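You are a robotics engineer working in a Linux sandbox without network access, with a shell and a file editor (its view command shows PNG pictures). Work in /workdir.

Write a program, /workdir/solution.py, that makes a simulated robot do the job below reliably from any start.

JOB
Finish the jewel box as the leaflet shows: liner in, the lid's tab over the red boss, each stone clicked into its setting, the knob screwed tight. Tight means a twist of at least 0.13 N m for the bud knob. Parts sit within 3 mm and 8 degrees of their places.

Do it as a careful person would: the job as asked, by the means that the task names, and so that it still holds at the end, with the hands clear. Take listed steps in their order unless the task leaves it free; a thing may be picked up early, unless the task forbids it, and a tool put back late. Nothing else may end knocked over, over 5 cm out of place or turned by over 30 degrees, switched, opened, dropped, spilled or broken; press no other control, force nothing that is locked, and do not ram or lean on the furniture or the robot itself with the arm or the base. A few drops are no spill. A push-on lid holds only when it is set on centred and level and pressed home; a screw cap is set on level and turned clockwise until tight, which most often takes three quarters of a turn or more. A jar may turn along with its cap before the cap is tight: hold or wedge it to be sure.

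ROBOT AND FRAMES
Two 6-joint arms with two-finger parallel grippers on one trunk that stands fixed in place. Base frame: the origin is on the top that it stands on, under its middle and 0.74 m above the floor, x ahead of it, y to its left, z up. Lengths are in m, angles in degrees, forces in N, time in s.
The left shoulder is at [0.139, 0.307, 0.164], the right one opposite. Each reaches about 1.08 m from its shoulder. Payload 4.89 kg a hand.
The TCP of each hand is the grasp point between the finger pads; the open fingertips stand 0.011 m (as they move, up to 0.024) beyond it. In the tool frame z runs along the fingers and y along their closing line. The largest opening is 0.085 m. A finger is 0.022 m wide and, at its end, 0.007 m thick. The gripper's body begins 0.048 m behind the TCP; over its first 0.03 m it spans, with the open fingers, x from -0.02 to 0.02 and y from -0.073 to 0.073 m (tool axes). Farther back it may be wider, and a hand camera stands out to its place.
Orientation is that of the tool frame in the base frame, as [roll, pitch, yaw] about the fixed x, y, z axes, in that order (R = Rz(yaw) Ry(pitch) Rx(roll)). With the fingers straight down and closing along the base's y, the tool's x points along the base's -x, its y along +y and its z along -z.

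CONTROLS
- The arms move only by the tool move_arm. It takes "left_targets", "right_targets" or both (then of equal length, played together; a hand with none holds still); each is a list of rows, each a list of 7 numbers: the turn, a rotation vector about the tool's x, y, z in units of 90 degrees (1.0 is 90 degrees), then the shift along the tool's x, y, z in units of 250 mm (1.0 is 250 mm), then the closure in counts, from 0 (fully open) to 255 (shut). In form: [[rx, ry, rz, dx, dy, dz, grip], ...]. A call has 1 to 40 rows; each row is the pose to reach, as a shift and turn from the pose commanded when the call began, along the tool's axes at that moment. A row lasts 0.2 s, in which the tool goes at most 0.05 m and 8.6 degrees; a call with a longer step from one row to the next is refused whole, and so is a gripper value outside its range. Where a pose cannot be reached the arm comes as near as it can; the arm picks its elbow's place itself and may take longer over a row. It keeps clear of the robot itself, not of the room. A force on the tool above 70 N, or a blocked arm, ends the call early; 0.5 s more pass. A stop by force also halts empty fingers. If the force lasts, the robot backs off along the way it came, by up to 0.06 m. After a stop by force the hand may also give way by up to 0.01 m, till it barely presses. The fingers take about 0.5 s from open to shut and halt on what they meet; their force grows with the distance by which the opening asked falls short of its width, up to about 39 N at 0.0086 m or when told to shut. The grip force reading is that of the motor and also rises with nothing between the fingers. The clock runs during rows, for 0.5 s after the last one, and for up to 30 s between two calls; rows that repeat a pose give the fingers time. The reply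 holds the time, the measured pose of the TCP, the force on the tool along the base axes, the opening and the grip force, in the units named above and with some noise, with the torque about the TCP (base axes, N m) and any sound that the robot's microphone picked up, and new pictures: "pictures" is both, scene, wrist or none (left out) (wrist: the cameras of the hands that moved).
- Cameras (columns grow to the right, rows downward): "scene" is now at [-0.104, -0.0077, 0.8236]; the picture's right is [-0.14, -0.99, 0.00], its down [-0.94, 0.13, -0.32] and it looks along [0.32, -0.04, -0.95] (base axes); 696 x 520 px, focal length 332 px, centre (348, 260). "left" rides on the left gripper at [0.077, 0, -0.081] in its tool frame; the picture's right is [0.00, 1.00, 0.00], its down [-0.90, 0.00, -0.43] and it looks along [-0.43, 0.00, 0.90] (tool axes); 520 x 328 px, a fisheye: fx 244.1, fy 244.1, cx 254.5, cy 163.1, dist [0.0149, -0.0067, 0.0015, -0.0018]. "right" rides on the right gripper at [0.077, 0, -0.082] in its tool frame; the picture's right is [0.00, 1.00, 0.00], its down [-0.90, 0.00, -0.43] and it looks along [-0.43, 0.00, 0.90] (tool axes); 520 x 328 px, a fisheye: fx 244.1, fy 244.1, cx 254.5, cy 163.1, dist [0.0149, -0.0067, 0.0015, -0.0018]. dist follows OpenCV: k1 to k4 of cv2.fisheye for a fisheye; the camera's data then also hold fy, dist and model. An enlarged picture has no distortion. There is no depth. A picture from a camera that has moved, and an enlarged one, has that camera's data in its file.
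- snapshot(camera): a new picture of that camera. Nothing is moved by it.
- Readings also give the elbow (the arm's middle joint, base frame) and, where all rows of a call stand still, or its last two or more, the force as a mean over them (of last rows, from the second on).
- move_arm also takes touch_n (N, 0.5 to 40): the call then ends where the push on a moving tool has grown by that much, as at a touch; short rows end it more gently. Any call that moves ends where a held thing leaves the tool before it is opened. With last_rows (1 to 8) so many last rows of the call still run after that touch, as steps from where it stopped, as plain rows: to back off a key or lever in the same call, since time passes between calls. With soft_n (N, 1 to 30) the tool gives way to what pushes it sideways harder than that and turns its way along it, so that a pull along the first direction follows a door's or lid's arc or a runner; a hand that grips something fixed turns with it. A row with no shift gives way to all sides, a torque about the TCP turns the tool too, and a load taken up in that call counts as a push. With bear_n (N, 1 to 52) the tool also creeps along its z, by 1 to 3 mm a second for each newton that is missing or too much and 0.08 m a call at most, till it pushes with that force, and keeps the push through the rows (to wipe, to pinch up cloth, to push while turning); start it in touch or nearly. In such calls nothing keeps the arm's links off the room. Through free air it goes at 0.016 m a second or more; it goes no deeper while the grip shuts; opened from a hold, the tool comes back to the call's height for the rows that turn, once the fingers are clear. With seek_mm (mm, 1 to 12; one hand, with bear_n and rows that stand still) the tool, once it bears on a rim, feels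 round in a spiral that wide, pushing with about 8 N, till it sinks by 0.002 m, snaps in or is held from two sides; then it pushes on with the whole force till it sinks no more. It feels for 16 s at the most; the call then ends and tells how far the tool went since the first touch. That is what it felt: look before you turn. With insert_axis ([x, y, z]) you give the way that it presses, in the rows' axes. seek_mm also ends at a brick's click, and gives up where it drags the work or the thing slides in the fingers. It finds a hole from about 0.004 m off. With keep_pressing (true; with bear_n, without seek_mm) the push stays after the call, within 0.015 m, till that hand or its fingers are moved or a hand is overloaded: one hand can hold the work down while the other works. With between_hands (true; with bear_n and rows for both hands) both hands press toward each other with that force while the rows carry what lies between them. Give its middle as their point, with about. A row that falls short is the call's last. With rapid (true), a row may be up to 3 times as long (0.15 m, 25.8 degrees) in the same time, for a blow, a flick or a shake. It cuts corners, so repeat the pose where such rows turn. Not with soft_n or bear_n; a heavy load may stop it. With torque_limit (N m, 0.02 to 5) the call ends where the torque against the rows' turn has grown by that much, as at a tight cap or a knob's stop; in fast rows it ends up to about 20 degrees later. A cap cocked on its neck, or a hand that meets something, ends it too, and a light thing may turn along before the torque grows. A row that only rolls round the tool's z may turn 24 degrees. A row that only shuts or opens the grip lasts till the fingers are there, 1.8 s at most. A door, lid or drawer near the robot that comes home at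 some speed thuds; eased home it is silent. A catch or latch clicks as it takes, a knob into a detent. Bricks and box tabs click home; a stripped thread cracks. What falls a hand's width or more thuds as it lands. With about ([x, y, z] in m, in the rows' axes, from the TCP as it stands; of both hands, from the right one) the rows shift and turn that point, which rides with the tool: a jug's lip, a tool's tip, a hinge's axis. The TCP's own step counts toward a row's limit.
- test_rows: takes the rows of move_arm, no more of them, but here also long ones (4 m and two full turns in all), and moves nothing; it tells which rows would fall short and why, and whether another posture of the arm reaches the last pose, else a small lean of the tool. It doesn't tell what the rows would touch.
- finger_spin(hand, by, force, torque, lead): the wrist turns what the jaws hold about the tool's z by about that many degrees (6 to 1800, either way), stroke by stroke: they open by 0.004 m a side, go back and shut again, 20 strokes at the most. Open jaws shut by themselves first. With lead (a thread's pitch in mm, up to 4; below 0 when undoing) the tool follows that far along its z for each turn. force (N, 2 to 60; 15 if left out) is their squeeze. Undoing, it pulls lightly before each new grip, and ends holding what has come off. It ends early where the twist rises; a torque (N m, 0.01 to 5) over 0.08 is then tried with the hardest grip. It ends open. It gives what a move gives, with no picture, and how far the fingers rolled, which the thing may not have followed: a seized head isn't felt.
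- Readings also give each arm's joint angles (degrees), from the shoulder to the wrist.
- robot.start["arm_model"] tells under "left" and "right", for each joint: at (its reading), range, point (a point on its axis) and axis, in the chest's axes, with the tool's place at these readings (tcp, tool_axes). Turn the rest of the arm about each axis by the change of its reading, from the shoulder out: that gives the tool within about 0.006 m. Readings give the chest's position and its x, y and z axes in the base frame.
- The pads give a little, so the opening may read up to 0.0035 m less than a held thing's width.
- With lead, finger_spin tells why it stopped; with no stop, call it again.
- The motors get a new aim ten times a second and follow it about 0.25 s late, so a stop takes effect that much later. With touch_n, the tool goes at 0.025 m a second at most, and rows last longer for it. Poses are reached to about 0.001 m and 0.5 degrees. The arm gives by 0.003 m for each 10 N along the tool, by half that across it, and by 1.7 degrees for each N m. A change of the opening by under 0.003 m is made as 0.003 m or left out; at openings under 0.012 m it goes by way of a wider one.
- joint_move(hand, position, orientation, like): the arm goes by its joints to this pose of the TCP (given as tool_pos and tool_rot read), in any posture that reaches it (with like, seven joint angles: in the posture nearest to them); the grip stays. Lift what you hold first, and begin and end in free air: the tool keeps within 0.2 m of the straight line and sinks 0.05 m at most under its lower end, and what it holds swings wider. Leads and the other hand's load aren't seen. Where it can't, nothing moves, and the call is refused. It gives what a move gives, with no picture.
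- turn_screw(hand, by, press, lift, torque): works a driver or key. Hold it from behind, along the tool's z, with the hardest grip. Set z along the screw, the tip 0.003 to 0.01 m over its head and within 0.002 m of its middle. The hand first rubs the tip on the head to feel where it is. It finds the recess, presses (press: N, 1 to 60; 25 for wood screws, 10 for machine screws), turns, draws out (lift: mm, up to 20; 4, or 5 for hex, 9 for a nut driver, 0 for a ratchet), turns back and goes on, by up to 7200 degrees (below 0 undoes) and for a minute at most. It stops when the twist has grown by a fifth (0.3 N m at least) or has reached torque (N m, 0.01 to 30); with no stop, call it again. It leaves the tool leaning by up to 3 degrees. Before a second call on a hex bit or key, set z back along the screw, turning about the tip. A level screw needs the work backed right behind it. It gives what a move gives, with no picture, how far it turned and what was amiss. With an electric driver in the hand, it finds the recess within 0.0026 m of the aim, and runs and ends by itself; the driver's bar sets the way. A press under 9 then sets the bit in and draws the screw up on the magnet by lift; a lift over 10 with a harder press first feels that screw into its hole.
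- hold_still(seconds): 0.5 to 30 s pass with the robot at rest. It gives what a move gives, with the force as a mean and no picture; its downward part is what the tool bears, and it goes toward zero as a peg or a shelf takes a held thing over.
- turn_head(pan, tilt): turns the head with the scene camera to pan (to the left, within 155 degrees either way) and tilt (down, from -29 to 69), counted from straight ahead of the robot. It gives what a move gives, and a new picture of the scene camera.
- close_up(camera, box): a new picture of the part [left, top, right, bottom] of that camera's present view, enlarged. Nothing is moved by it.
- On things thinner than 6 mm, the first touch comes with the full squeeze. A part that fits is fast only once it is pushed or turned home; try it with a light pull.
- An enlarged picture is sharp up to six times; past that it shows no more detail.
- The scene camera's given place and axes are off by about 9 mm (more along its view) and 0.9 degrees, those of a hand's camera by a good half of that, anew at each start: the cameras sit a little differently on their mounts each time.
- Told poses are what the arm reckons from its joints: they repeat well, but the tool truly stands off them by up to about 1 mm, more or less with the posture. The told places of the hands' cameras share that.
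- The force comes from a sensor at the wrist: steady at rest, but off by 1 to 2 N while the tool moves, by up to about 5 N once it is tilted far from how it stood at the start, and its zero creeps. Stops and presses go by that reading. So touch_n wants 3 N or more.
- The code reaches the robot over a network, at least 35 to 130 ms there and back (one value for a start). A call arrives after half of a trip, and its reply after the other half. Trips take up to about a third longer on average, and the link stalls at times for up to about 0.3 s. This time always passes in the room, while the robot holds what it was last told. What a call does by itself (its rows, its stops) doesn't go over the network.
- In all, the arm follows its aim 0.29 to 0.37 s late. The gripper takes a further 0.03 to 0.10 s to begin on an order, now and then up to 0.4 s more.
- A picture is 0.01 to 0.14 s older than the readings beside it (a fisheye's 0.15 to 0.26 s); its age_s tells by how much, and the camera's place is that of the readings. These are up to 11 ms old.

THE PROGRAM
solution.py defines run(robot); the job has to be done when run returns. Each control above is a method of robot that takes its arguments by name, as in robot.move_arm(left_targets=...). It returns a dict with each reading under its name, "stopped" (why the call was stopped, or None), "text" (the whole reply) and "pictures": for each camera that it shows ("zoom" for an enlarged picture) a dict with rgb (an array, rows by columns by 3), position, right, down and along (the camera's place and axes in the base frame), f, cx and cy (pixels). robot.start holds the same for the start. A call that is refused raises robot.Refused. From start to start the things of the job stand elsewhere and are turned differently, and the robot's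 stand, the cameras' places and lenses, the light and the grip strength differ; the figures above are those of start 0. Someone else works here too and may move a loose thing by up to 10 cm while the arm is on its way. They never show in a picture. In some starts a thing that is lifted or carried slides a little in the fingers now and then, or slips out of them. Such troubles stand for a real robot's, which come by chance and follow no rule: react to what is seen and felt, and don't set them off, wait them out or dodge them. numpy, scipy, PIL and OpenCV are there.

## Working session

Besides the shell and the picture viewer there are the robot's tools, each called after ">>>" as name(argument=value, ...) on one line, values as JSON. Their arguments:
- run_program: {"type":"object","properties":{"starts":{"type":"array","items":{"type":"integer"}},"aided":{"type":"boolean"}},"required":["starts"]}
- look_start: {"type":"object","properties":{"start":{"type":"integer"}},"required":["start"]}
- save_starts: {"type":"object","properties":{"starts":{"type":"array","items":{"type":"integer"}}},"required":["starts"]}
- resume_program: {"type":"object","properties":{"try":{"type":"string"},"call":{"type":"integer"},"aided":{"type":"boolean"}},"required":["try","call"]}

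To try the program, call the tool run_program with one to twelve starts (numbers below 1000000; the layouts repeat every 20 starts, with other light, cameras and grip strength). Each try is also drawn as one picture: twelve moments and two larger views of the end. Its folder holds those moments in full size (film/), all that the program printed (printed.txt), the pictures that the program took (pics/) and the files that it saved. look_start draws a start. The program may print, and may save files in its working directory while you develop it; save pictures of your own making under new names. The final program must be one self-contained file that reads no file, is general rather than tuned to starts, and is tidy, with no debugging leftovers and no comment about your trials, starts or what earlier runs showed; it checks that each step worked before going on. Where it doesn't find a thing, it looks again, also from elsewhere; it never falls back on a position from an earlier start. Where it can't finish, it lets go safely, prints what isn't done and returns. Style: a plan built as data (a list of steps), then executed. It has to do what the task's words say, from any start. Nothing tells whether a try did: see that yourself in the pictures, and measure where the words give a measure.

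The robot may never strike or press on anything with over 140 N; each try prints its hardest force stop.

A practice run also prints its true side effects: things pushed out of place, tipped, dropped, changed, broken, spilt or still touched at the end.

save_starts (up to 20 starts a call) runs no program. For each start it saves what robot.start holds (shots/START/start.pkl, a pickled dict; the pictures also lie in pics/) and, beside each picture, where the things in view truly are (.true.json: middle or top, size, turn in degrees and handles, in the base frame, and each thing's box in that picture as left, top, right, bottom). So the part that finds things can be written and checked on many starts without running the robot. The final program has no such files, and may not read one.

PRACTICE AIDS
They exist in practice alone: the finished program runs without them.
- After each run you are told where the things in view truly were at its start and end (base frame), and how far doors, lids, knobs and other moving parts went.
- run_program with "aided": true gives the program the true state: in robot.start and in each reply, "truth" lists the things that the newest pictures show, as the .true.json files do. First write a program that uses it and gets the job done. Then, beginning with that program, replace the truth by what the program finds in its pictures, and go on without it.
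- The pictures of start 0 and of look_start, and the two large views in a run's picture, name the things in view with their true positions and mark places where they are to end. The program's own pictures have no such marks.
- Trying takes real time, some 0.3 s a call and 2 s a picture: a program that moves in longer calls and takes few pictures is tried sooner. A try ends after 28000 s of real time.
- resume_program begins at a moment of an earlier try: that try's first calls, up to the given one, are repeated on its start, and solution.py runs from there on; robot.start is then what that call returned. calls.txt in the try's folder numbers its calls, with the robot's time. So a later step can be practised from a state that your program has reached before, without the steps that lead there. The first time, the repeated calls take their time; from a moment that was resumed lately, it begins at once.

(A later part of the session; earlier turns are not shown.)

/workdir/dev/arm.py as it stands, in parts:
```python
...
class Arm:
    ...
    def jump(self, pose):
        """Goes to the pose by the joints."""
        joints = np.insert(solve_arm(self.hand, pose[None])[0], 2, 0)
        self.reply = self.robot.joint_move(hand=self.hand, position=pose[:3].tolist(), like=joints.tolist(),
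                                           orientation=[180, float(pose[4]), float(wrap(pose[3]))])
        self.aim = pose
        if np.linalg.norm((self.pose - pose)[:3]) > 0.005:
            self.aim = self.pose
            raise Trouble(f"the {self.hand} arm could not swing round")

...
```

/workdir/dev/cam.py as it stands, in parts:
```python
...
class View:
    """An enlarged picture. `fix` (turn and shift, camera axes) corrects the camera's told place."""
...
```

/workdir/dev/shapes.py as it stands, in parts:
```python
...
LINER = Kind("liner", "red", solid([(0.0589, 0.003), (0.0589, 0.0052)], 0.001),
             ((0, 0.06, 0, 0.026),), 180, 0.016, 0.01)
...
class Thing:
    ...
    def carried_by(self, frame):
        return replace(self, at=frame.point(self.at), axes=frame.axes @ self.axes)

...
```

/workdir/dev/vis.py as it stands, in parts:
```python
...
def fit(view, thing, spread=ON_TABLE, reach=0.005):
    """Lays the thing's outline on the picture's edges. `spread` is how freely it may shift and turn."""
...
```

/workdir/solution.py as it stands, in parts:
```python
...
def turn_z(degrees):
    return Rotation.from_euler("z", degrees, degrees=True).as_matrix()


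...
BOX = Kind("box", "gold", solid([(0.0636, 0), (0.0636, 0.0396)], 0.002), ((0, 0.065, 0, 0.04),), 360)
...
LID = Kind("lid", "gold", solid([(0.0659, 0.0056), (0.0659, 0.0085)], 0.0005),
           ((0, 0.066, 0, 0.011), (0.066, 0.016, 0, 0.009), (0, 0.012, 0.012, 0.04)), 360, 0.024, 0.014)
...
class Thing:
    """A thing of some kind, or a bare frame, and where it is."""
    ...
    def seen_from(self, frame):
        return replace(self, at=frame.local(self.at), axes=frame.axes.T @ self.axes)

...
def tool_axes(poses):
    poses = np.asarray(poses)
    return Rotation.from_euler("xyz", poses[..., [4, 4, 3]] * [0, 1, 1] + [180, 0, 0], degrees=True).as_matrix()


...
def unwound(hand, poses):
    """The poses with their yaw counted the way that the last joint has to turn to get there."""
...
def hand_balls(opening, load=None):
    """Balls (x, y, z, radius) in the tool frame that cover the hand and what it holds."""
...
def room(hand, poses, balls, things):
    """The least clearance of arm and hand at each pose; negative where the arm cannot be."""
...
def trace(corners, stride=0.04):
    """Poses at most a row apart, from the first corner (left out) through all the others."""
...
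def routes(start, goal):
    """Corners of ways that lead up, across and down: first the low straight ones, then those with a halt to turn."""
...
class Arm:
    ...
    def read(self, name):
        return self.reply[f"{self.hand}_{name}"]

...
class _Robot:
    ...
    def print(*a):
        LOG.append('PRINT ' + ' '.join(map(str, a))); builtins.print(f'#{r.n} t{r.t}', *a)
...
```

View /workdir/tmp/m.png

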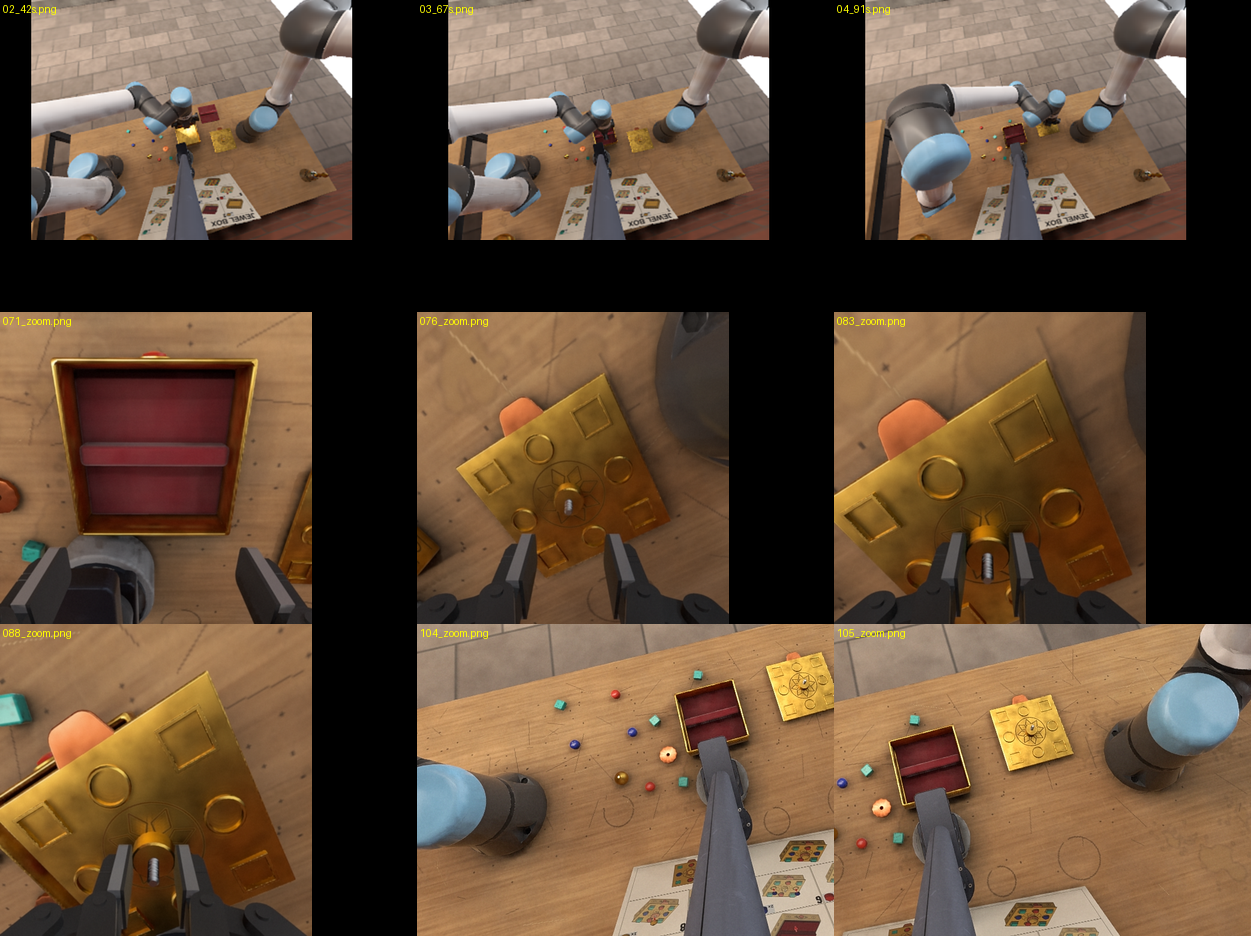

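```bash
cd /workdir && cut -c1-200 runs/025_start16/log.txt | sed -n 28,112p; ls runs/025_start16/pics | grep png | tr '\n' ' '
```

```text
> measure_host 
#28 move_ l t41.0 5  [0.0938, -0.0507, 0.1249] [179.8, -0.3, -0.6] F[-0.2, 0.2, -0.4] M0.01 w0.0851   e[-0.3, 0.4, -0.1]
#29 move_ l t42.1 2  [0.0941, -0.0511, 0.125] [180.0, -0.2, -0.7] F[0.0, 0.3, -0.5] M0.01 w0.0851   e[-0.0, 0.0, 0.0]
#30 picture
< measure_host  <box [130.2, -50.1, 0.0] y90.0 c0.92>
> find_boss 
#32 move_ l t43.6 2  [0.1605, -0.0505, 0.1253] [179.9, 0.0, -0.2] F[-0.1, 0.3, -0.1] M0.01 w0.0851   e[0.3, -0.4, 0.3]
#33 move_ l t44.8 2  [0.16, -0.0504, 0.1252] [179.9, -0.2, -0.2] F[-0.3, 0.0, 0.0] M0.0 w0.0851   e[-0.2, -0.3, 0.2]
#34 picture
< find_boss  <box [130.2, -50.1, 0.0] y0.0 c0.92>
> pick <liner [217.2, -195.8, -0.0] y-89.3 c0.97>
#36 move_ l t48.3 12  [0.2164, -0.1961, 0.1038] [-179.9, -0.2, 90.5] F[-0.4, 0.4, -0.3] M0.01 w0.0297   e[-0.8, -0.3, -0.5]
> measure_part <liner [217.2, -195.8, -0.0] y-89.3 c0.97>
#37 move_ l t49.4 2  [0.2164, -0.196, 0.1039] [-179.9, -0.1, 90.4] F[-0.3, 0.6, 0.0] M0.01 w0.0297   e[-0.8, -0.2, -0.4]
#38 picture
< measure_part <liner [218.3, -197.1, -0.0] y-89.3 c0.88> 
#40 move_ l t50.7 1  [0.2184, -0.1976, 0.1041] [-179.9, -0.1, 90.4] F[-0.3, 0.5, -0.2] M0.0 w0.0297   e[0.1, -0.5, -0.2]
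#41 move_ l t54.4 15 {'touch_n': 4} [0.2185, -0.1975, 0.034] [-179.9, -0.2, 90.4] F[0.0, 0.3, 0.3] M0.02 w0.0297   e[0.2, -0.4, -0.3]
#42 move_ l t55.7 2  [0.2185, -0.1975, 0.0342] [-179.9, -0.2, 90.9] F[0.2, 0.6, 0.4] M-0.02 w0.0161   e[0.2, -0.4, -0.1]
#43 move_ l t56.9 2  [0.2185, -0.1975, 0.0342] [-179.9, -0.2, 90.9] F[0.2, -0.1, 0.3] M0.01 w0.0161   e[0.2, -0.4, -0.1]
#44 picture
   truth in hand [ 0.4 -0.5 21.2] yaw 91.0 tilt 0
< pick True <liner [0.1, 0.0, 34.2] y180.0 c0.72>
> put_in liner(0, 0, 0.004)
#46 move_ l t59.3 7  [0.1305, -0.0498, 0.094] [179.9, -0.1, 89.9] F[0.3, -0.1, -0.3] M-0.02 w0.0161   e[0.3, 0.5, -0.2]
#47 move_ l t60.5 2  [0.1307, -0.0504, 0.094] [179.9, -0.1, 89.9] F[0.3, 0.0, -0.3] M0.0 w0.0161   e[0.5, -0.1, -0.2]
#48 picture
   truth in hand [ 0.4 -0.7 21. ] yaw 90.0 tilt 0
> check_load 
< check_load  <liner [0.2, 0.2, 34.2] y180.0 c0.72>
#50 move_ l t61.7 1  [0.1307, -0.0504, 0.0941] [179.9, -0.1, 89.9] F[0.3, 0.0, -0.4] M0.0 w0.0161   e[0.6, 0.1, -0.1]
#51 move_ l t65.1 12 {'touch_n': 3} [0.1299, -0.0504, 0.0383] [179.9, -0.1, 90.0] F[0.0, 0.7, -0.1] M0.01 w0.0161 the force on the tool changed by as much as was asked; the commanded p  e[-0.2, 0.1, 3
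> press_home liner(0, 0, 0.004) 0.03820041784488151
#52 move_ l t66.8 5 {'bear_n': 6} [0.13, -0.0508, 0.0383] [179.8, 0.1, 89.9] F[-0.6, 0.6, 4.6] M-0.02 w0.0161   e[0.1, -0.4, 0.0]
#53 move_ l t67.7 1  [0.1301, -0.0508, 0.0384] [179.8, 0.0, 89.9] F[-0.3, 0.4, 0.9] M0.0 w0.0161   e[0.1, 0.0, 0.1]
< press_home True 
#54 move_ l t69.1 2  [0.1302, -0.0508, 0.0383] [-179.7, -0.1, 89.9] F[0.0, 0.6, 0.3] M0.0 w0.0281   e[0.2, 0.0, 0.0]
#55 move_ l t70.2 2  [0.1301, -0.0508, 0.0881] [180.0, -0.2, 89.9] F[-0.1, 0.3, -0.4] M-0.01 w0.0281   e[0.1, 0.0, -0.2]
#56 joint l t71.2 0  [0.1301, -0.0508, 0.0881] [-179.9, 0.2, 89.9] F[0.1, 0.2, -0.2] M-0.02 w0.0281  
< put_in  
> measure_host 
#58 move_ l t74.5 12  [0.0973, -0.0498, 0.1246] [179.9, 0.1, 0.1] F[0.1, 0.1, -0.1] M-0.01 w0.0851   e[0.1, 0.3, -0.4]
#59 move_ l t75.6 2  [0.0974, -0.0499, 0.1246] [179.9, 0.1, 0.2] F[0.0, 0.4, -0.3] M-0.02 w0.0851   e[0.2, 0.2, -0.4]
#60 picture
< measure_host  <box [130.4, -49.8, -0.0] y0.0 c0.92>
< do  
> do lid(0, 0, 0.034)
> pick <lid [29.6, -221.9, 0.0] y17.0 c0.55>
#62 move_ l t77.7 5  [0.0289, -0.2221, 0.1074] [-180.0, -0.3, 16.9] F[-0.3, 0.6, -0.2] M0.01 w0.038   e[-0.7, -0.2, -0.5]
> measure_part <lid [29.6, -221.9, 0.0] y17.0 c0.55>
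#63 move_ l t78.9 2  [0.0292, -0.2217, 0.1075] [179.8, -0.1, 16.9] F[-0.1, 0.8, 0.2] M0.0 w0.038   e[-0.4, 0.2, -0.4]
#64 picture
< measure_part <lid [31.8, -223.7, 0.0] y16.9 c0.80> 
#66 move_ l t80.2 1  [0.0319, -0.2231, 0.1075] [179.9, -0.1, 16.9] F[-0.2, 0.5, 0.4] M0.02 w0.038   e[0.1, 0.6, -0.4]
#67 move_ l t83.9 15 {'touch_n': 4} [0.0318, -0.224, 0.0374] [179.8, -0.1, 16.9] F[-0.2, 0.2, 0.2] M0.01 w0.038   e[-0.0, -0.3, -0.5]
#68 move_ l t85.2 2  [0.0318, -0.2239, 0.0375] [179.8, -0.1, 16.9] F[-0.1, 0.1, 0.4] M0.02 w0.0239   e[-0.0, -0.2, -0.4]
#69 move_ l t86.4 2  [0.0318, -0.2239, 0.0374] [179.8, -0.1, 16.9] F[0.0, 0.8, 0.2] M0.02 w0.0239   e[-0.0, -0.2, -0.5]
#70 picture
   truth in hand [ 7.4  0.2 17.4] yaw 107.0 tilt 0
< pick True <lid [-0.3, -0.1, 37.5] y-0.2 c0.57>
> put_in lid(0, 0, 0.034)
#72 move_ l t89.6 11  [0.1303, -0.0491, 0.0982] [179.9, -0.1, 0.1] F[0.0, 0.1, -2.7] M0.01 w0.0055   e[-0.4, 0.8, -0.3]
! put_in: the lid slipped out of the fingers
PRINT lid: the lid slipped out of the fingers
> free_hand 
> set_down 
#74 move_ l t91.8 6  [0.16, -0.22, 0.067] [179.9, 0.0, 0.1] F[-0.1, 0.3, -2.9] M0.01 w0.0055   e[-0.3, 0.1, -0.5]
! set_down: the lid slipped out of the fingers
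! free_hand: the lid slipped out of the fingers
PRINT lid: the lid slipped out of the fingers
> free_hand 
> set_down 
#76 move_ l t92.9 1  [0.1602, -0.2197, 0.0673] [180.0, 0.0, 0.1] F[-0.1, 0.0, -2.9] M0.02 w0.0055   e[-0.1, 0.4, -0.2]
! set_down: the lid slipped out of the fingers
! free_hand: the lid slipped out of the fingers
PRINT lid: the lid slipped out of the fingers
> free_hand 
> set_down 
#78 move_ l t94.3 1  [0.1602, -0.2197, 0.0672] [180.0, 0.0, 0.1] F[0.2, 0.1, -2.7] M0.01 w0.0055   e[-0.1, 0.4, -0.3]
! set_down: the lid slipped out of the fingers
! free_hand: the lid slipped out of the fingers
PRINT lid: the lid slipped out of the fingers
> free_hand 
> set_down 
#80 move_ l t95.4 1  [0.1601, -0.2197, 0.0673] [180.0, 0.0, 0.1] F[-0.2, 0.5, -2.7] M0.01 w0.0055   e[-0.2, 0.4, -0.2]
000_left.png 000_right.png 000_scene.png 009_zoom.png 010_zoom.png 017_zoom.png 022_zoom.png 027_zoom.png 032_zoom.png 036_zoom.png 041_zoom.png 046_zoom.png 053_zoom.png 058_zoom.png 072_zoom.png 076_zoom.png 084_zoom.png 
```

```bash
cd /workdir && for r in runs/02[2-5]_start*; do echo $r; grep -A6 -E '^> press_home (lid|liner)' $r/log.txt | grep -E 'press_home|bear_n' | cut -c1-150 | head -0; grep -B1 -E '^> press_home (lid|liner)' $r/log.txt | grep -v '^--' | sed -E 's/the force on.*e\[/e[/' | cut -c1-170; done 2>/dev/null | head -70
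```

```text
runs/022_start1
#51 move_ l t60.8 12 {'touch_n': 3} [0.1303, -0.0005, 0.0386] [-180.0, 0.0, 90.2] F[0.0, -0.6, 0.6] M0.0 w0.016 e[0.1, -0.5, 2.9]
> press_home liner(0, 0, 0.004) 0.0386994376764024
#77 move_ l t88.7 6 {'touch_n': 3} [0.1313, -0.0003, 0.0716] [-179.9, 0.3, 0.2] F[0.0, -0.2, -2.2] M0.02 w0.024 e[0.2, -0.4, 3.1]
> press_home lid(0, 0, 0.034) 0.07149913997918875
runs/022_start2
#51 move_ l t65.5 12 {'touch_n': 3} [0.1308, -0.0006, 0.0384] [179.9, 0.1, 90.0] F[0.1, 0.7, 1.4] M-0.03 w0.016 e[0.5, -0.2, 2.8]
> press_home liner(0, 0, 0.004) 0.03859967306127042
#79 move_ l t96.3 6 {'touch_n': 3} [0.1302, 0.0002, 0.0712] [179.8, 0.3, -0.1] F[-0.3, 0.0, -2.5] M-0.01 w0.0241 e[-0.2, -0.0, 2.4]
> press_home lid(0, 0, 0.034) 0.07179977610115643
runs/023_start12
#51 move_ l t61.1 12 {'touch_n': 3} [0.1313, -0.0504, 0.0379] [-180.0, -0.1, 90.3] F[-0.7, -0.6, -0.2] M0.0 w0.016 e[0.6, -0.0, 2.9]
> press_home liner(0, 0, 0.004) 0.037999435987443014
#77 move_ l t87.7 6 {'touch_n': 3} [0.1305, -0.0497, 0.0719] [-180.0, -0.1, -30.3] F[-1.1, -0.4, -3.2] M0.01 w0.024 e[0.1, 0.3, 2.9]
> press_home lid(0, 0, 0.034) 0.07199957647449043
runs/023_start13
#51 move_ l t67.1 12 {'touch_n': 3} [0.1299, -0.0497, 0.0381] [179.9, -0.1, 89.9] F[-0.8, 0.4, 0.6] M-0.02 w0.0161 e[0.1, -0.1, 2.9]
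> press_home liner(0, 0, 0.004) 0.038199609312988866
#77 move_ l t96.7 6 {'touch_n': 3} [0.1308, -0.05, 0.0759] [-180.0, 0.1, -0.4] F[-0.3, 0.9, -3.0] M0.01 w0.0239 e[0.3, 0.1, 7.1]
> press_home lid(0, 0, 0.034) 0.0718005094537933
runs/023_start14
runs/023_start15
#51 move_ l t63.2 12 {'touch_n': 3} [0.1306, -0.0499, 0.0382] [180.0, -0.2, 89.8] F[0.1, -0.6, 0.2] M0.0 w0.016 e[-0.0, 0.3, 2.7]
> press_home liner(0, 0, 0.004) 0.038499604701237644
#77 move_ l t92.0 6 {'touch_n': 3} [0.1307, -0.0503, 0.0712] [-179.9, 0.0, -15.0] F[-0.2, -0.1, -2.8] M0.0 w0.0232 e[-0.1, -0.2, 2.6]
> press_home lid(0, 0, 0.034) 0.07160053444802036
runs/023_start16
#51 move_ l t65.1 12 {'touch_n': 3} [0.1303, -0.0499, 0.0385] [179.9, -0.2, 90.1] F[-0.6, 0.6, 0.5] M-0.01 w0.0161 e[0.1, -0.1, 3.0]
> press_home liner(0, 0, 0.004) 0.03850012524421572
#77 move_ l t94.0 6 {'touch_n': 3} [0.1306, -0.0498, 0.0718] [-180.0, 0.2, -0.1] F[0.1, 0.5, -2.8] M0.01 w0.0239 e[-0.0, 0.2, 2.8]
> press_home lid(0, 0, 0.034) 0.07199966592268878
runs/023_start17
#51 move_ l t62.2 12 {'touch_n': 3} [0.1302, 0.0001, 0.0384] [179.9, 0.3, 89.9] F[0.5, -0.5, 0.0] M0.02 w0.016 e[0.2, -0.5, 2.9]
> press_home liner(0, 0, 0.004) 0.0385005760344627
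#228 move_ l t113.9 6 {'touch_n': 3} [0.1305, 0.0007, 0.0758] [-180.0, 0.1, 0.0] F[0.2, 0.1, -3.3] M0.01 w0.0242 e[0.3, 0.0, 6.7]
> press_home lid(0, 0, 0.034) 0.07210012289030537
runs/023_start18
runs/023_start19
#51 move_ l t66.4 12 {'touch_n': 3} [0.13, -0.0494, 0.0387] [179.9, 0.2, 89.8] F[-0.5, 0.0, 0.0] M0.01 w0.0159 e[-0.0, -0.2, 3.0]
> press_home liner(0, 0, 0.004) 0.03869919494892649
#77 move_ l t95.9 6 {'touch_n': 3} [0.1302, -0.0493, 0.0718] [-179.9, 0.1, -0.1] F[-0.1, 0.2, -2.6] M0.03 w0.0241 e[-0.3, 0.1, 3.0]
> press_home lid(0, 0, 0.034) 0.07179932116830642
runs/024_start1
runs/025_start12
#51 move_ l t60.9 12 {'touch_n': 3} [0.1308, -0.0504, 0.0382] [180.0, 0.1, 89.9] F[-1.2, -0.5, 0.4] M0.01 w0.016 e[-0.2, -0.3, 3.0]
> press_home liner(0, 0, 0.004) 0.038199978308281805
#77 move_ l t87.3 6 {'touch_n': 3} [0.1308, -0.0517, 0.0837] [179.8, 0.1, -30.7] F[-1.9, -0.6, -2.8] M-0.01 w0.024 e[0.4, -0.7, 14.8]
> press_home lid(0, 0, 0.034) 0.07190201072795217
runs/025_start14
#51 move_ l t61.9 12 {'touch_n': 3} [0.1303, 0.0499, 0.0382] [-179.8, 0.2, 89.7] F[-0.5, 0.1, 2.4] M0.06 w0.016 e[-0.0, -0.3, 3.0]
> press_home liner(0, 0, 0.004) 0.038199942077172776
#93 move_ l t109.6 6 {'touch_n': 3} [0.1299, 0.0497, 0.0717] [-179.8, 0.1, 0.4] F[0.6, -0.5, -0.9] M0.03 w0.0241 e[-0.1, 0.2, 2.7]
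> press_home lid(0, 0, 0.034) 0.072000014281629
runs/025_start16
#51 move_ l t65.1 12 {'touch_n': 3} [0.1299, -0.0504, 0.0383] [179.9, -0.1, 90.0] F[0.0, 0.7, -0.1] M0.01 w0.0161 e[-0.2, 0.1, 3.1]
> press_home liner(0, 0, 0.004) 0.03820041784488151
runs/025_start18
#51 move_ l t62.9 12 {'touch_n': 3} [0.1293, 0.05, 0.0384] [180.0, 0.1, 89.9] F[-0.2, 1.1, 2.1] M-0.01 w0.016 e[-0.2, -0.3, 2.7]
> press_home liner(0, 0, 0.004) 0.0386999147035911
#77 move_ l t93.6 6 {'touch_n': 3} [0.1289, 0.0501, 0.0718] [-180.0, 0.0, 0.4] F[-0.9, 0.5, -1.7] M0.04 w0.0239 e[0.4, 0.1, 2.7]
> press_home lid(0, 0, 0.034) 0.07209875287055045
```

```bash
cd /workdir && cat > tmp/chk.py <<'E'
import sys; sys.path.insert(0,'/workdir')
import numpy as np
exec(open('/workdir/solution.py').read().split('# ================= development only')[0])
for name,start,goal,load,box in [('12',[0.0486,-0.2521,0.0379,-32.9,0],[0.131,-0.0501,0.099,-30.1,0],((-0.0003,-0.0004,0.0379),-30.2),(0.131,-0.0497)),
    ('16',[0.0318,-0.2239,0.0374,16.9,0],[0.1303,-0.0499,0.0985,0.1,0],((-0.0003,-0.0001,0.0375),-0.2),(0.1304,-0.0498))]:
    start,goal=np.array(start),np.array(goal)
    tool=Thing(None,start[:3],tool_axes(start))
    lid=Thing(LID,start[:3]*[1,1,0],turn_z(-2.7 if name=='12' else 16.9)).seen_from(tool)
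    balls=hand_balls(0.024,lid); things=[Thing(BOX,np.array([*box,0]),np.eye(3))]
    s,g=unwound('left',[start,goal])
    print(name,'ends',room('left',np.array([s,g]),balls,[]),room('left',g[None],balls,things))
    for c in list(routes(s,g))[:4]:
        print('  level',c[1][2],'rows',len(trace(c)),'posts',room('left',trace(c[1:],0.01),balls,[]).min().round(4),'things',room('left',trace(c[1:],0.01),balls,things).min().round(4))
E
python3 tmp/chk.py; grep -n "test" runs/025_start16/log.txt | head -3; sed -n 68,76p runs/025_start16/calls.txt | cut -c1-250
```

```text
12 ends [9.34754767e-05 1.72556234e-02] [0.01725562]
  level 0.065 rows 7 posts 0.0035 things -0.0006
  level 0.09 rows 8 posts 0.0037 things 0.0037
  level 0.115 rows 9 posts 0.0051 things 0.0051
  level 0.15 rows 11 posts 0.0154 things 0.0154
16 ends [0.02770319 0.01661024] [0.01661024]
  level 0.065 rows 7 posts -0.0024 things -0.0024
  level 0.09 rows 8 posts 0.0003 things 0.0003
  level 0.115 rows 8 posts 0.0067 things 0.0067
  level 0.15 rows 10 posts 0.0166 things 0.0166
68 85.2 s move_arm
69 86.4 s move_arm
70 86.5 s close_up
71 86.7 s test_rows
72 89.6 s move_arm
73 89.8 s test_rows
74 91.8 s move_arm
75 92.0 s test_rows
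76 92.9 s move_arm
```

```bash
cd /workdir && for r in runs/01[7-9]_* runs/02*; do [ -f $r/log.txt ] || continue; n=$(grep -c '^< do' $r/log.txt); echo "$r done=$n $(grep '^PRINT' $r/log.txt | grep -vE 'no hand|Stopped' | sed 's/PRINT [a-z ]*: the //' | uniq -c | head -4 | tr -s ' ' | tr '\n' ';' | cut -c1-200)"; done; grep -B8 -A3 'slipped' runs/025_start18/log.txt | cut -c1-200 | head -24
```

```text
runs/019_start2 done=7  1 arm fell short; 2 hand met something; 1 arm fell short; 1 fingers did not get the coral stone;
runs/022_start1 done=12 
runs/022_start2 done=12 
runs/023_start12 done=9 
runs/023_start13 done=9 
runs/023_start14 done=0  1 box is not to be seen;
runs/023_start15 done=5 
runs/023_start16 done=9  1 turquoise stone slid in the fingers; 1 lapis stone slipped out of the fingers; 1 lapis stone slid in the fingers;
runs/023_start17 done=12 
runs/023_start18 done=0 
runs/023_start19 done=9 
runs/025_start12 done=1  1 lid did not go home; 2 lid is not where it was; 1 PRINT lid: no lid is to be seen; 1 box is not where it was;
runs/025_start14 done=12 
runs/025_start16 done=1  6 lid slipped out of the fingers;
runs/025_start18 done=12  1 turquoise stone slipped out of the fingers;
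#125 move_ r t154.0 20  [0.0955, 0.05, 0.1247] [-179.9, 0.1, 0.3] F[0.3, 0.2, 0.2] M-0.02 w0.018   e[-0.0, 0.0, -0.3]
#126 move_ r t155.1 2  [0.0956, 0.0501, 0.1247] [-179.9, 0.1, 0.2] F[0.2, -0.1, 0.2] M-0.02 w0.018   e[0.1, 0.1, -0.3]
#127 picture
   truth in hand [-0.6  0.1 21.7] yaw -90.0 tilt 0
< measure_host  <lid [129.6, 50.4, 34.0] y0.1 c0.68>
> check_load 
< check_load  <turquoise [-0.0, 0.2, 29.2] y179.9 c0.89>
#129 move_ r t156.4 4  [0.1728, 0.0947, 0.1148] [179.9, 0.3, 0.3] F[0.2, -0.2, 0.4] M-0.01 w0.0 the held thing left the tool; the commanded pose is now the measured o  e[-1.8, -1.0, 17.6]
! put_in: the turquoise stone slipped out of the fingers
PRINT turquoise stone: the turquoise stone slipped out of the fingers
> free_hand 
#130 move_ r t157.7 2  [0.1728, 0.0947, 0.1148] [180.0, 0.2, 0.3] F[-0.7, -0.6, 0.3] M-0.01 w0.0281   e[0.0, 0.0, 0.0]
< free_hand  
```

```bash
cd /workdir && grep -A40 '^PRINT.*slipped' runs/025_start18/log.txt | grep -vE 'joint|picture' | cut -c1-420 | head -26;  grep -B14 '^PRINT' runs/023_start16/log.txt | grep -E 'move_|truth|PRINT|check_load' | cut -c1-170 | head -30
```

```text
PRINT turquoise stone: the turquoise stone slipped out of the fingers
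> free_hand 
#130 move_ r t157.7 2  [0.1728, 0.0947, 0.1148] [180.0, 0.2, 0.3] F[-0.7, -0.6, 0.3] M-0.01 w0.0281   e[0.0, 0.0, 0.0]
< free_hand  
> survey 
#131 move_ r t158.8 2  [0.1725, 0.0944, 0.1602] [180.0, 0.2, 0.3] F[-0.3, -0.1, 0.4] M-0.02 w0.0281   e[-0.3, -0.3, 0.2]
< survey  <lid [129.6, 50.4, 34.0] y0.1 c0.68> <lotus [84.1, 299.4, 0.0] y14.7 c0.94> <bud [-67.3, 231.4, -0.0] y6.7 c0.87> <lapis [194.3, 363.6, -0.0] y54.6 c1.00> <lapis [291.5, 328.1, -0.0] y11.2 c1.00> <coral [8.3, 203.1, -0.0] y22.7 c1.00> <coral [241.6, 238.3, -0.0] y21.8 c1.00> <turquoise [269.7, 282.0, 0.0] y18.6 c0.88> <turquoise [76.1, 165.6, -0.0] y12.1 c0.77> <turquoise [166.8, 193.9, -0.0] y88.1 c0.77> <
> pick <turquoise [76.1, 165.6, -0.0] y12.1 c0.77>
#140 move_ r t176.5 17  [0.0761, 0.1656, 0.0691] [-179.9, 0.3, 102.1] F[-0.1, -0.1, 0.3] M0.0 w0.032   e[0.0, -0.0, -0.2]
> measure_part <turquoise [76.1, 165.6, -0.0] y12.1 c0.77>
#141 move_ r t177.6 2  [0.0762, 0.1655, 0.0691] [180.0, 0.1, 102.1] F[-0.4, -0.4, 0.4] M-0.01 w0.032   e[0.1, -0.1, -0.2]
< measure_part <turquoise [77.3, 165.0, -0.0] y13.0 c0.89> 
#144 move_ r t178.7 1  [0.0773, 0.165, 0.0692] [180.0, 0.0, 103.1] F[0.2, -0.6, 0.3] M0.01 w0.032   e[-0.0, -0.0, -0.1]
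#145 move_ r t181.0 8 {'touch_n': 4} [0.0775, 0.1646, 0.0293] [180.0, 0.1, 103.1] F[0.1, -0.1, 0.3] M-0.01 w0.032   e[0.2, -0.4, 0.0]
#146 move_ r t182.3 2  [0.0775, 0.1646, 0.0294] [180.0, 0.1, 103.1] F[-0.2, -0.1, -0.1] M-0.01 w0.018   e[0.2, -0.4, 0.1]
#147 move_ r t183.3 2  [0.0775, 0.1646, 0.0294] [180.0, 0.0, 103.1] F[-0.1, -0.2, 0.0] M-0.01 w0.018   e[0.2, -0.4, 0.1]
   truth in hand [ 0.5 -0.4 22.4] yaw 102.0 tilt 0
< pick True <turquoise [0.1, 0.2, 29.4] y91.0 c0.87>
> put_in turquoise stone(0.045, 0.045, 0.01)
> measure_host 
#150 move_ r t185.5 7  [0.129, 0.0168, 0.1246] [-179.9, 0.1, 90.1] F[-0.4, -0.2, 0.0] M-0.02 w0.018   e[-0.7, -0.6, -0.4]
#151 move_ r t186.6 2  [0.1292, 0.0172, 0.1246] [-179.9, 0.1, 90.2] F[-0.4, 0.0, 0.0] M-0.02 w0.018   e[-0.5, -0.2, -0.4]
   truth in hand [-0.2 -0.2 21.6] yaw 90.0 tilt 0
< measure_host  <lid [130.1, 50.4, 34.0] y0.4 c0.63>
> check_load 
< check_load  <turquoise [0.4, 0.2, 29.4] y90.6 c0.81>
#143 move_ r t178.9 2  [0.0966, 0.0598, 0.0294] [-179.8, -0.1, -92.6] F[-0.5, 0.5, 0.5] M0.01 w0.0179   e[0.3, -0.7, 0.1]
   truth in hand [-0.2  0.7 22.4] yaw 87.0 tilt 0
#146 move_ r t182.5 13  [0.0977, -0.05, 0.1252] [-180.0, 0.1, 0.2] F[-0.6, 0.4, -0.4] M-0.01 w0.0179   e[-0.3, -0.5, 0.2]
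#147 move_ r t183.7 2  [0.0979, -0.05, 0.125] [179.8, 0.2, 0.2] F[-0.4, 0.3, 0.4] M-0.01 w0.0179   e[-0.1, -0.5, 0.0]
   truth in hand [-0.8 -0.1 24. ] yaw -180.0 tilt 0
> check_load 
! check_load: the turquoise stone slid in the fingers
PRINT turquoise stone: the turquoise stone slid in the fingers
#171 move_ r t219.2 2  [0.0754, 0.1062, 0.0291] [-179.8, -0.2, -44.1] F[-0.4, 0.0, 0.7] M0.02 w0.0179   e[0.1, -0.1, -0.2]
   truth in hand [-0.2  0.5 22.1] yaw 46.0 tilt 0
#174 move_ r t221.6 7  [0.0976, -0.0499, 0.1248] [-180.0, 0.1, 0.2] F[-0.8, 0.3, -0.3] M0.0 w0.0179   e[-0.3, -0.2, -0.2]
#175 move_ r t222.8 2  [0.0976, -0.0495, 0.1245] [179.9, 0.0, 0.3] F[-0.6, 0.8, 0.0] M-0.01 w0.0179   e[-0.3, 0.2, -0.5]
   truth in hand [-0.6 -0.5 21.5] yaw 90.0 tilt 0
> check_load 
< check_load  <turquoise [0.2, 0.3, 29.1] y-89.6 c0.79>
PRINT turquoise stone: no hand can get there
#258 move_ r t331.3 2  [0.2393, 0.0598, 0.0292] [179.9, 0.1, 0.4] F[-0.7, 0.1, 0.5] M0.02 w0.0179   e[-0.3, -0.3, -0.1]
   truth in hand [ 0.7 -0.2 22.2] yaw 90.0 tilt 0
#261 move_ r t333.9 7  [0.0981, -0.0495, 0.1249] [179.8, 0.0, -0.1] F[-0.7, 0.7, 0.1] M0.0 w0.0179   e[-0.1, -0.4, -0.1]
#262 move_ r t335.0 2  [0.0984, -0.0492, 0.125] [179.8, -0.1, -0.1] F[-0.7, 0.6, -0.1] M0.01 w0.0179   e[0.2, -0.1, 0.0]
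   truth in hand [-0.4 -0.3 22. ] yaw 90.0 tilt 0
> check_load 
< check_load  <turquoise [0.2, 0.2, 29.2] y-90.0 c0.78>
PRINT turquoise stone: no hand can get there
#416 move_ r t515.9 2  [0.2369, 0.1875, 0.0291] [-179.9, -0.2, 0.1] F[-0.5, 0.5, 0.6] M0.03 w0.0179   e[-0.4, 0.2, -0.2]
   truth in hand [ 0.  -0.5 21.1] yaw 123.0 tilt 0
#419 move_ r t518.8 9  [0.0981, -0.0493, 0.1249] [-180.0, -0.2, -0.4] F[-0.3, 0.5, -0.2] M0.01 w0.0179   e[-0.6, -0.2, -0.1]
#420 move_ r t519.9 2  [0.0984, -0.0488, 0.125] [-180.0, -0.2, -0.4] F[-0.4, 0.6, -0.1] M0.01 w0.0179   e[-0.3, 0.3, 0.0]
   truth in hand [-0.5  0.2 22. ] yaw 123.0 tilt 0
> check_load 
```

```bash
cd /workdir && grep -A8 '^PRINT.*slipped' runs/025_start18/log.txt | grep '^< survey' ; grep -A12 '^PRINT.*slipped' runs/025_start18/log.txt | grep '^< survey' | tr '>' '\n' | grep turq; grep '^< survey' runs/025_start18/log.txt | head -1 | tr '>' '\n' | grep turq; grep -B5 '^PRINT lapis' runs/023_start16/log.txt | cut -c1-190; grep -B3 -A1 '^! put_in: the lapis' runs/023_start16/log.txt | cut -c1-10 >/dev/null
```

```text
 <turquoise [269.7, 282.0, 0.0] y18.6 c0.88
 <turquoise [76.1, 165.6, -0.0] y12.1 c0.77
 <turquoise [166.8, 193.9, -0.0] y88.1 c0.77
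 <turquoise [83.5, 202.6, -0.0] y26.9 c0.72
 <turquoise [248.6, 181.0, 0.0] y34.3 c1.00
 <turquoise [269.7, 282.1, 0.0] y18.3 c0.91
 <turquoise [76.1, 165.7, -0.0] y11.8 c0.76
 <turquoise [166.8, 193.8, -0.0] y88.2 c0.75
   truth in hand [-0.5  0.2 22. ] yaw 123.0 tilt 0
< measure_host  <lid [131.8, -49.2, 34.0] y-0.2 c0.78>
> check_load 
< check_load  <lapis [0.3, 0.1, 29.1] y-28.5 c0.59>
! put_in: no hand can get there
PRINT lapis stone: no hand can get there
--
   truth in hand [ 0.3 -0.3 21.7] yaw -58.0 tilt 0
< measure_host  <lid [131.8, -49.4, 34.0] y-0.2 c0.82>
> check_load 
< check_load  <lapis [0.7, -0.0, 29.2] y98.7 c0.55>
! put_in: no hand can get there
PRINT lapis stone: no hand can get there
--
   truth in hand [ 0.3 -0.6 21.9] yaw 135.0 tilt 0
< measure_host  <lid [131.6, -49.5, 34.0] y-0.2 c0.78>
> check_load 
< check_load  <lapis [0.0, 0.1, 29.3] y100.8 c0.59>
! put_in: no hand can get there
PRINT lapis stone: no hand can get there
--
   truth in hand [-0.1  0.3 22.3] yaw -45.0 tilt 0
< measure_host  <lid [131.7, -49.1, 34.0] y-0.2 c0.81>
> check_load 
< check_load  <lapis [0.3, 0.0, 29.6] y98.3 c0.58>
! put_in: no hand can get there
PRINT lapis stone: no hand can get there
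> free_hand 
> set_down 
#510 move_ r t650.8 6  [0.0995, 0.1003, 0.0597] [179.9, 0.1, -0.2] F[-1.1, 0.5, 0.2] M0.01 w0.0 the held thing left the tool; the commanded pose is now the measured o  e[-0.2, 0.2, 0.1]
! set_down: the lapis stone slipped out of the fingers
! free_hand: the lapis stone slipped out of the fingers
PRINT lapis stone: the lapis stone slipped out of the fingers
--
   truth in hand [ 0.4 -0.2 24.8] yaw 135.0 tilt 0
< measure_host  <lid [131.8, -49.6, 34.0] y-0.2 c0.80>
> check_load 
! check_load: the lapis stone slid in the fingers
! put_in: the lapis stone slid in the fingers
PRINT lapis stone: the lapis stone slid in the fingers
```

```bash
cd /workdir && grep -E '^> pick <turq|truth in hand|^< do' runs/025_start18/log.txt | sed -n 7,32p | cut -c1-100; ls runs/025_start18/film; python3 - <<'E'
import pickle
V=pickle.load(open('/workdir/runs/025_start18/views.pkl','rb'))
for v in V:
    if 120<v['n']<150 and v['truth']:
        print(v['n'],[(t['name'][:9],t['centre'],t['yaw'],t['tilt']) for t in v['truth'] if 'turq' in t['name']])
print(V[10]['truth'][0])
E
```

```text
> pick <turquoise [248.6, 181.0, 0.0] y34.3 c1.00>
   truth in hand [-0.5 -0.1 22.2] yaw 125.0 tilt 0
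   truth in hand [-0.6  0.1 21.7] yaw -90.0 tilt 0
> pick <turquoise [76.1, 165.6, -0.0] y12.1 c0.77>
   truth in hand [ 0.5 -0.4 22.4] yaw 102.0 tilt 0
   truth in hand [-0.2 -0.2 21.6] yaw 90.0 tilt 0
< do  
> pick <turquoise [269.7, 282.0, 0.0] y18.6 c0.88>
   truth in hand [-1.4 -0.1 22.1] yaw 109.0 tilt 0
   truth in hand [-0.5  0.4 21.9] yaw 90.0 tilt 0
< do  
> pick <turquoise [166.8, 193.9, -0.0] y88.1 c0.77>
   truth in hand [-0.1  0.3 22.4] yaw 87.0 tilt 0
   truth in hand [-0.7 -0.3 21.6] yaw 91.0 tilt 0
< do  
> pick <turquoise [83.5, 202.6, -0.0] y26.9 c0.72>
   truth in hand [ 0.4 -0.1 22.6] yaw 20.0 tilt 0
   truth in hand [ 0.4  0.6 22.4] yaw 0.0 tilt 0
< do  
   truth in hand [ 0.   0.5 21.1] yaw 85.0 tilt 0
   truth in hand [-0.6  0.4 22.1] yaw 85.0 tilt 0
< do  
   truth in hand [ 0.1  0.5 21.4] yaw 56.0 tilt 0
   truth in hand [-0.3  0.  22.1] yaw 56.0 tilt 0
< do  
   truth in hand [ 0.1  0.4 21. ] yaw 93.0 tilt 0
00_0s.png
01_27s.png
02_49s.png
03_77s.png
04_101s.png
05_132s.png
06_176s.png
07_220s.png
08_273s.png
09_338s.png
10_422s.png
11_629s.png
123 [('square tu', [0.077, 0.165, 0.007], 102.0, 0), ('square tu', [0.301, 0.138, 0.007], 125.0, 0), ('square tu', [0.168, 0.193, 0.007], 88.0, 0), ('square tu', [0.272, 0.281, 0.007], 108.0, 0)]
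127 [('square tu', [0.077, 0.165, 0.007], 102.0, 0), ('square tu', [0.095, 0.05, 0.103], -90.0, 0), ('square tu', [0.168, 0.193, 0.007], 88.0, 0), ('square tu', [0.272, 0.281, 0.007], 108.0, 0)]
142 [('square tu', [0.077, 0.165, 0.007], 102.0, 0), ('square tu', [0.085, 0.201, 0.007], 20.0, 0), ('square tu', [0.168, 0.193, 0.007], 88.0, 0), ('square tu', [0.272, 0.281, 0.007], 108.0, 0)]
148 [('square tu', [0.077, 0.165, 0.007], 102.0, 0), ('square tu', [0.085, 0.201, 0.007], 20.0, 0), ('square tu', [0.168, 0.193, 0.007], 88.0, 0), ('square tu', [0.272, 0.281, 0.007], 108.0, 0)]
{'name': 'velvet liner', 'centre': [0.13, 0.051, 0.017], 'size': [0.119, 0.119, 0.026], 'yaw': 90.0, 'tilt': 0, 'foot_top_z': [0.004, 0.03]}
```

```bash
cd /workdir && sed -n 126,131p runs/025_start18/calls.txt && cat > solution.py <<'E'
def run(robot):
    for i in range(3):
        r = robot.snapshot(camera='right')
        r2 = robot.snapshot(camera='scene')
        print(r2.get('time'), [(t['centre'], t['yaw'], t['tilt']) for t in r2['truth'] if 'turq' in t['name']])
        robot.hold_still(seconds=2)
E
```

```text
126 155.1 s move_arm
127 155.2 s close_up
128 155.2 s test_rows
129 156.4 s move_arm
130 157.7 s move_arm
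131 158.8 s move_arm
```

>>> resume_program(try="025_start18", call=129, aided=true)

```text
start 18: the program ran to its end; ended at 164 s after 9 calls; force stops 0; side effects: none; picture: runs/026_start18/film.png
truly, at the start (base frame, m): velvet liner middle [0.217, -0.182, 0.013], turned 88.0 degrees; jewel box lid middle [0.005, -0.187, 0.02], turned 128.0 degrees; lotus collar middle [0.086, 0.299, 0.004], turned 83.0 degrees; square turquoise stone middle [0.077, 0.165, 0.007], turned 102.0 degrees; square turquoise stone middle [0.25, 0.18, 0.007], turned 124.0 degrees; square turquoise stone middle [0.168, 0.193, 0.007], turned 88.0 degrees; square turquoise stone middle [0.272, 0.281, 0.007], turned 108.0 degrees; round coral stone middle [0.244, 0.237, 0.008], turned 56.0 degrees; round coral stone middle [0.01, 0.202, 0.008], turned 85.0 degrees; round lapis stone middle [0.294, 0.327, 0.008], turned 61.0 degrees; round lapis stone middle [0.197, 0.363, 0.008], turned 93.0 degrees; bud knob middle [-0.066, 0.232, 0.014], turned 111.0 degrees
truly, at the end (base frame, m): jewel box lid middle [0.137, 0.05, 0.054], turned 90.0 degrees; lotus collar middle [0.086, 0.299, 0.004], turned 83.0 degrees; square turquoise stone middle [0.077, 0.165, 0.007], turned 102.0 degrees; square turquoise stone middle [0.085, 0.201, 0.007], turned 20.0 degrees; square turquoise stone middle [0.168, 0.193, 0.007], turned 88.0 degrees; square turquoise stone middle [0.272, 0.281, 0.007], turned 108.0 degrees; round coral stone middle [0.244, 0.237, 0.008], turned 56.0 degrees; round coral stone middle [0.01, 0.202, 0.008], turned 85.0 degrees; round lapis stone middle [0.294, 0.327, 0.008], turned 61.0 degrees; round lapis stone middle [0.197, 0.363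, 0.008], turned 93.0 degrees; bud knob middle [-0.066, 0.232, 0.014], turned 111.0 degrees; jewel box middle [0.131, 0.05, 0.02], turned 90.0 degrees; leaflet middle [-0.233, 0.026, 0.133], turned 87.0 degrees
None [([0.077, 0.165, 0.007], 102.0, 0), ([0.096, 0.176, 0.012], 26.0, 142), ([0.168, 0.193, 0.007], 88.0, 0), ([0.272, 0.281, 0.007], 108.0, 0)]
None [([0.077, 0.165, 0.007], 102.0, 0), ([0.085, 0.201, 0.007], 20.0, 0), ([0.168, 0.193, 0.007], 88.0, 0), ([0.272, 0.281, 0.007], 108.0, 0)]
None [([0.077, 0.165, 0.007], 102.0, 0), ([0.085, 0.201, 0.007], 20.0, 0), ([0.168, 0.193, 0.007], 88.0, 0), ([0.272, 0.281, 0.007], 108.0, 0)]
```

```bash
cd /workdir && cat > dev/rec.py <<'E'
import pickle, json, glob, re, numpy as np
from PIL import Image
src=''.join(open(f'/workdir/dev/{n}.py').read() for n in 'head cam shapes vis geo arm bench'.split())
exec(src)
def views(run):
    """(record, View) for each hand view of a run"""
    V=pickle.load(open(f'{run}/views.pkl','rb')); js={}
    for f in sorted(glob.glob(f'{run}/pics/*_zoom.json')):
        d=json.load(open(f)); js[f]=d
    used=set()
    for v in V:
        best=min((f for f in js if f not in used), key=lambda f: np.linalg.norm(np.array(js[f]['position'])-v['pic']['position'])+np.linalg.norm(np.array(js[f]['right'])-v['pic']['right'])+1e-7*int(re.findall(r'(\d+)_zoom',f)[0]))
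        used={f for f in js if int(re.findall(r'(\d+)_zoom',f)[0])<=int(re.findall(r'(\d+)_zoom',best)[0])} if 0 else used|{best}
        v['file']=best.replace('.json','.png')
        yield v, (lambda v=v: View(v['hand'], dict(v['pic'], rgb=np.array(Image.open(v['file']).convert('RGB'))), v['fix']))
E
cat > tmp/t1.py <<'E'
import sys; sys.path.insert(0,'/workdir/dev')
from rec import *
for run in sorted(glob.glob('/workdir/runs/02[235]_*')):
    for v,get in views(run):
        if v['load'] and v['load'][0] in ('lid','liner') and v['n']<100:
            k=LID if v['load'][0]=='lid' else LINER
            held=Thing(k,*v['load'][1:]).carried_by(Thing(None,*v['tool']))
            if held.at[2]<0.01: continue
            view=get(); out=[]
            for sp in ([.01,.01,.01,1e-5,1e-5,.3],[.01,.01,.01,.1,.1,.3]):
                s=fit(view,held,np.array(sp),0.008)
                out.append(f"{((s.at-held.at)*1e3).round(1)} tilt {np.degrees(np.arccos(s.axes[2,2])):.1f} c{s.clarity:.2f}")
            print(run[-11:],k.name,*out)
E
python3 tmp/t1.py
```

```text
/022_start1 liner [-0.   0.1  0.5] tilt 0.2 c0.72 [0.1 0.1 0.5] tilt 0.7 c0.72
/022_start1 lid [-0.  -0.1  0.5] tilt 0.4 c0.67 [ 0.  -0.3  0.5] tilt 0.8 c0.67
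/022_start2 liner [-0.1  0.   0.1] tilt 0.3 c0.69 [-0.   0.   0.2] tilt 0.4 c0.69
/022_start2 lid [ 0.1 -0.1  0.4] tilt 0.3 c0.51 [ 0.2 -0.1  0.3] tilt 0.2 c0.51
023_start12 liner [-0.1  0.   0.2] tilt 0.3 c0.72 [ 0.1 -0.   0.3] tilt 0.3 c0.71
023_start12 lid [0.1 0.  0.3] tilt 0.2 c0.57 [0.  0.  0.2] tilt 0.5 c0.56
023_start13 liner [0.2 0.  0.3] tilt 0.1 c0.72 [0.4 0.  0.3] tilt 0.3 c0.72
023_start13 lid [-0.1  0.1  0.2] tilt 0.2 c0.54 [-0.1 -0.1  0.2] tilt 0.6 c0.53
023_start15 liner [0.1 0.  0.4] tilt nan c0.69 [ 0.2 -0.1  0.4] tilt 0.3 c0.70
023_start15 lid [-0.1  0.2  0.2] tilt 0.4 c0.53 [-0.2  0.3  0.3] tilt 0.5 c0.58
023_start16 liner [0.  0.1 0.2] tilt 0.2 c0.72 [0.1 0.1 0.3] tilt 0.1 c0.72
023_start16 lid [-0.  -0.   0.3] tilt 0.1 c0.60 [0.  0.  0.2] tilt 0.2 c0.60
023_start17 liner [-0.6  0.1  0.4] tilt 0.1 c0.72 [-0.4  0.1  0.4] tilt 0.4 c0.73
023_start19 liner [-0.1  0.2  0.2] tilt 0.3 c0.72 [-0.   0.2  0.2] tilt 0.1 c0.72
023_start19 lid [-0.1 -0.1  0.4] tilt 0.4 c0.59 [-0.1 -0.   0.4] tilt 0.3 c0.59
025_start12 liner [-0.2  0.1  0.5] tilt 0.2 c0.72 [-0.1  0.   0.4] tilt 0.5 c0.72
025_start12 lid [ 0.6 -0.4 -4.9] tilt 0.2 c0.53 [0.5 0.  1.2] tilt 5.7 c0.46
025_start14 liner [-0.  -0.1  0.2] tilt 0.2 c0.72 [ 0.2 -0.1  0.2] tilt 0.8 c0.72
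025_start14 lid [-0.   0.1  0.1] tilt 0.2 c0.49 [0.1 0.7 0.2] tilt 1.0 c0.48
025_start16 liner [ 0.1  0.1 -0. ] tilt 0.2 c0.72 [0.3 0.1 0. ] tilt 0.2 c0.72
025_start18 liner [-0.1  0.1  0.1] tilt 0.1 c0.74 [0.3 0.1 0.2] tilt 1.0 c0.74
025_start18 lid [ 1.  -0.4  0.4] tilt 0.1 c0.45 [1.1 0.2 0.4] tilt 0.8 c0.46/workdir/tmp/t1.py:12: RuntimeWarning: invalid value encountered in arccos
  out.append(f"{((s.at-held.at)*1e3).round(1)} tilt {np.degrees(np.arccos(s.axes[2,2])):.1f} c{s.clarity:.2f}")
```

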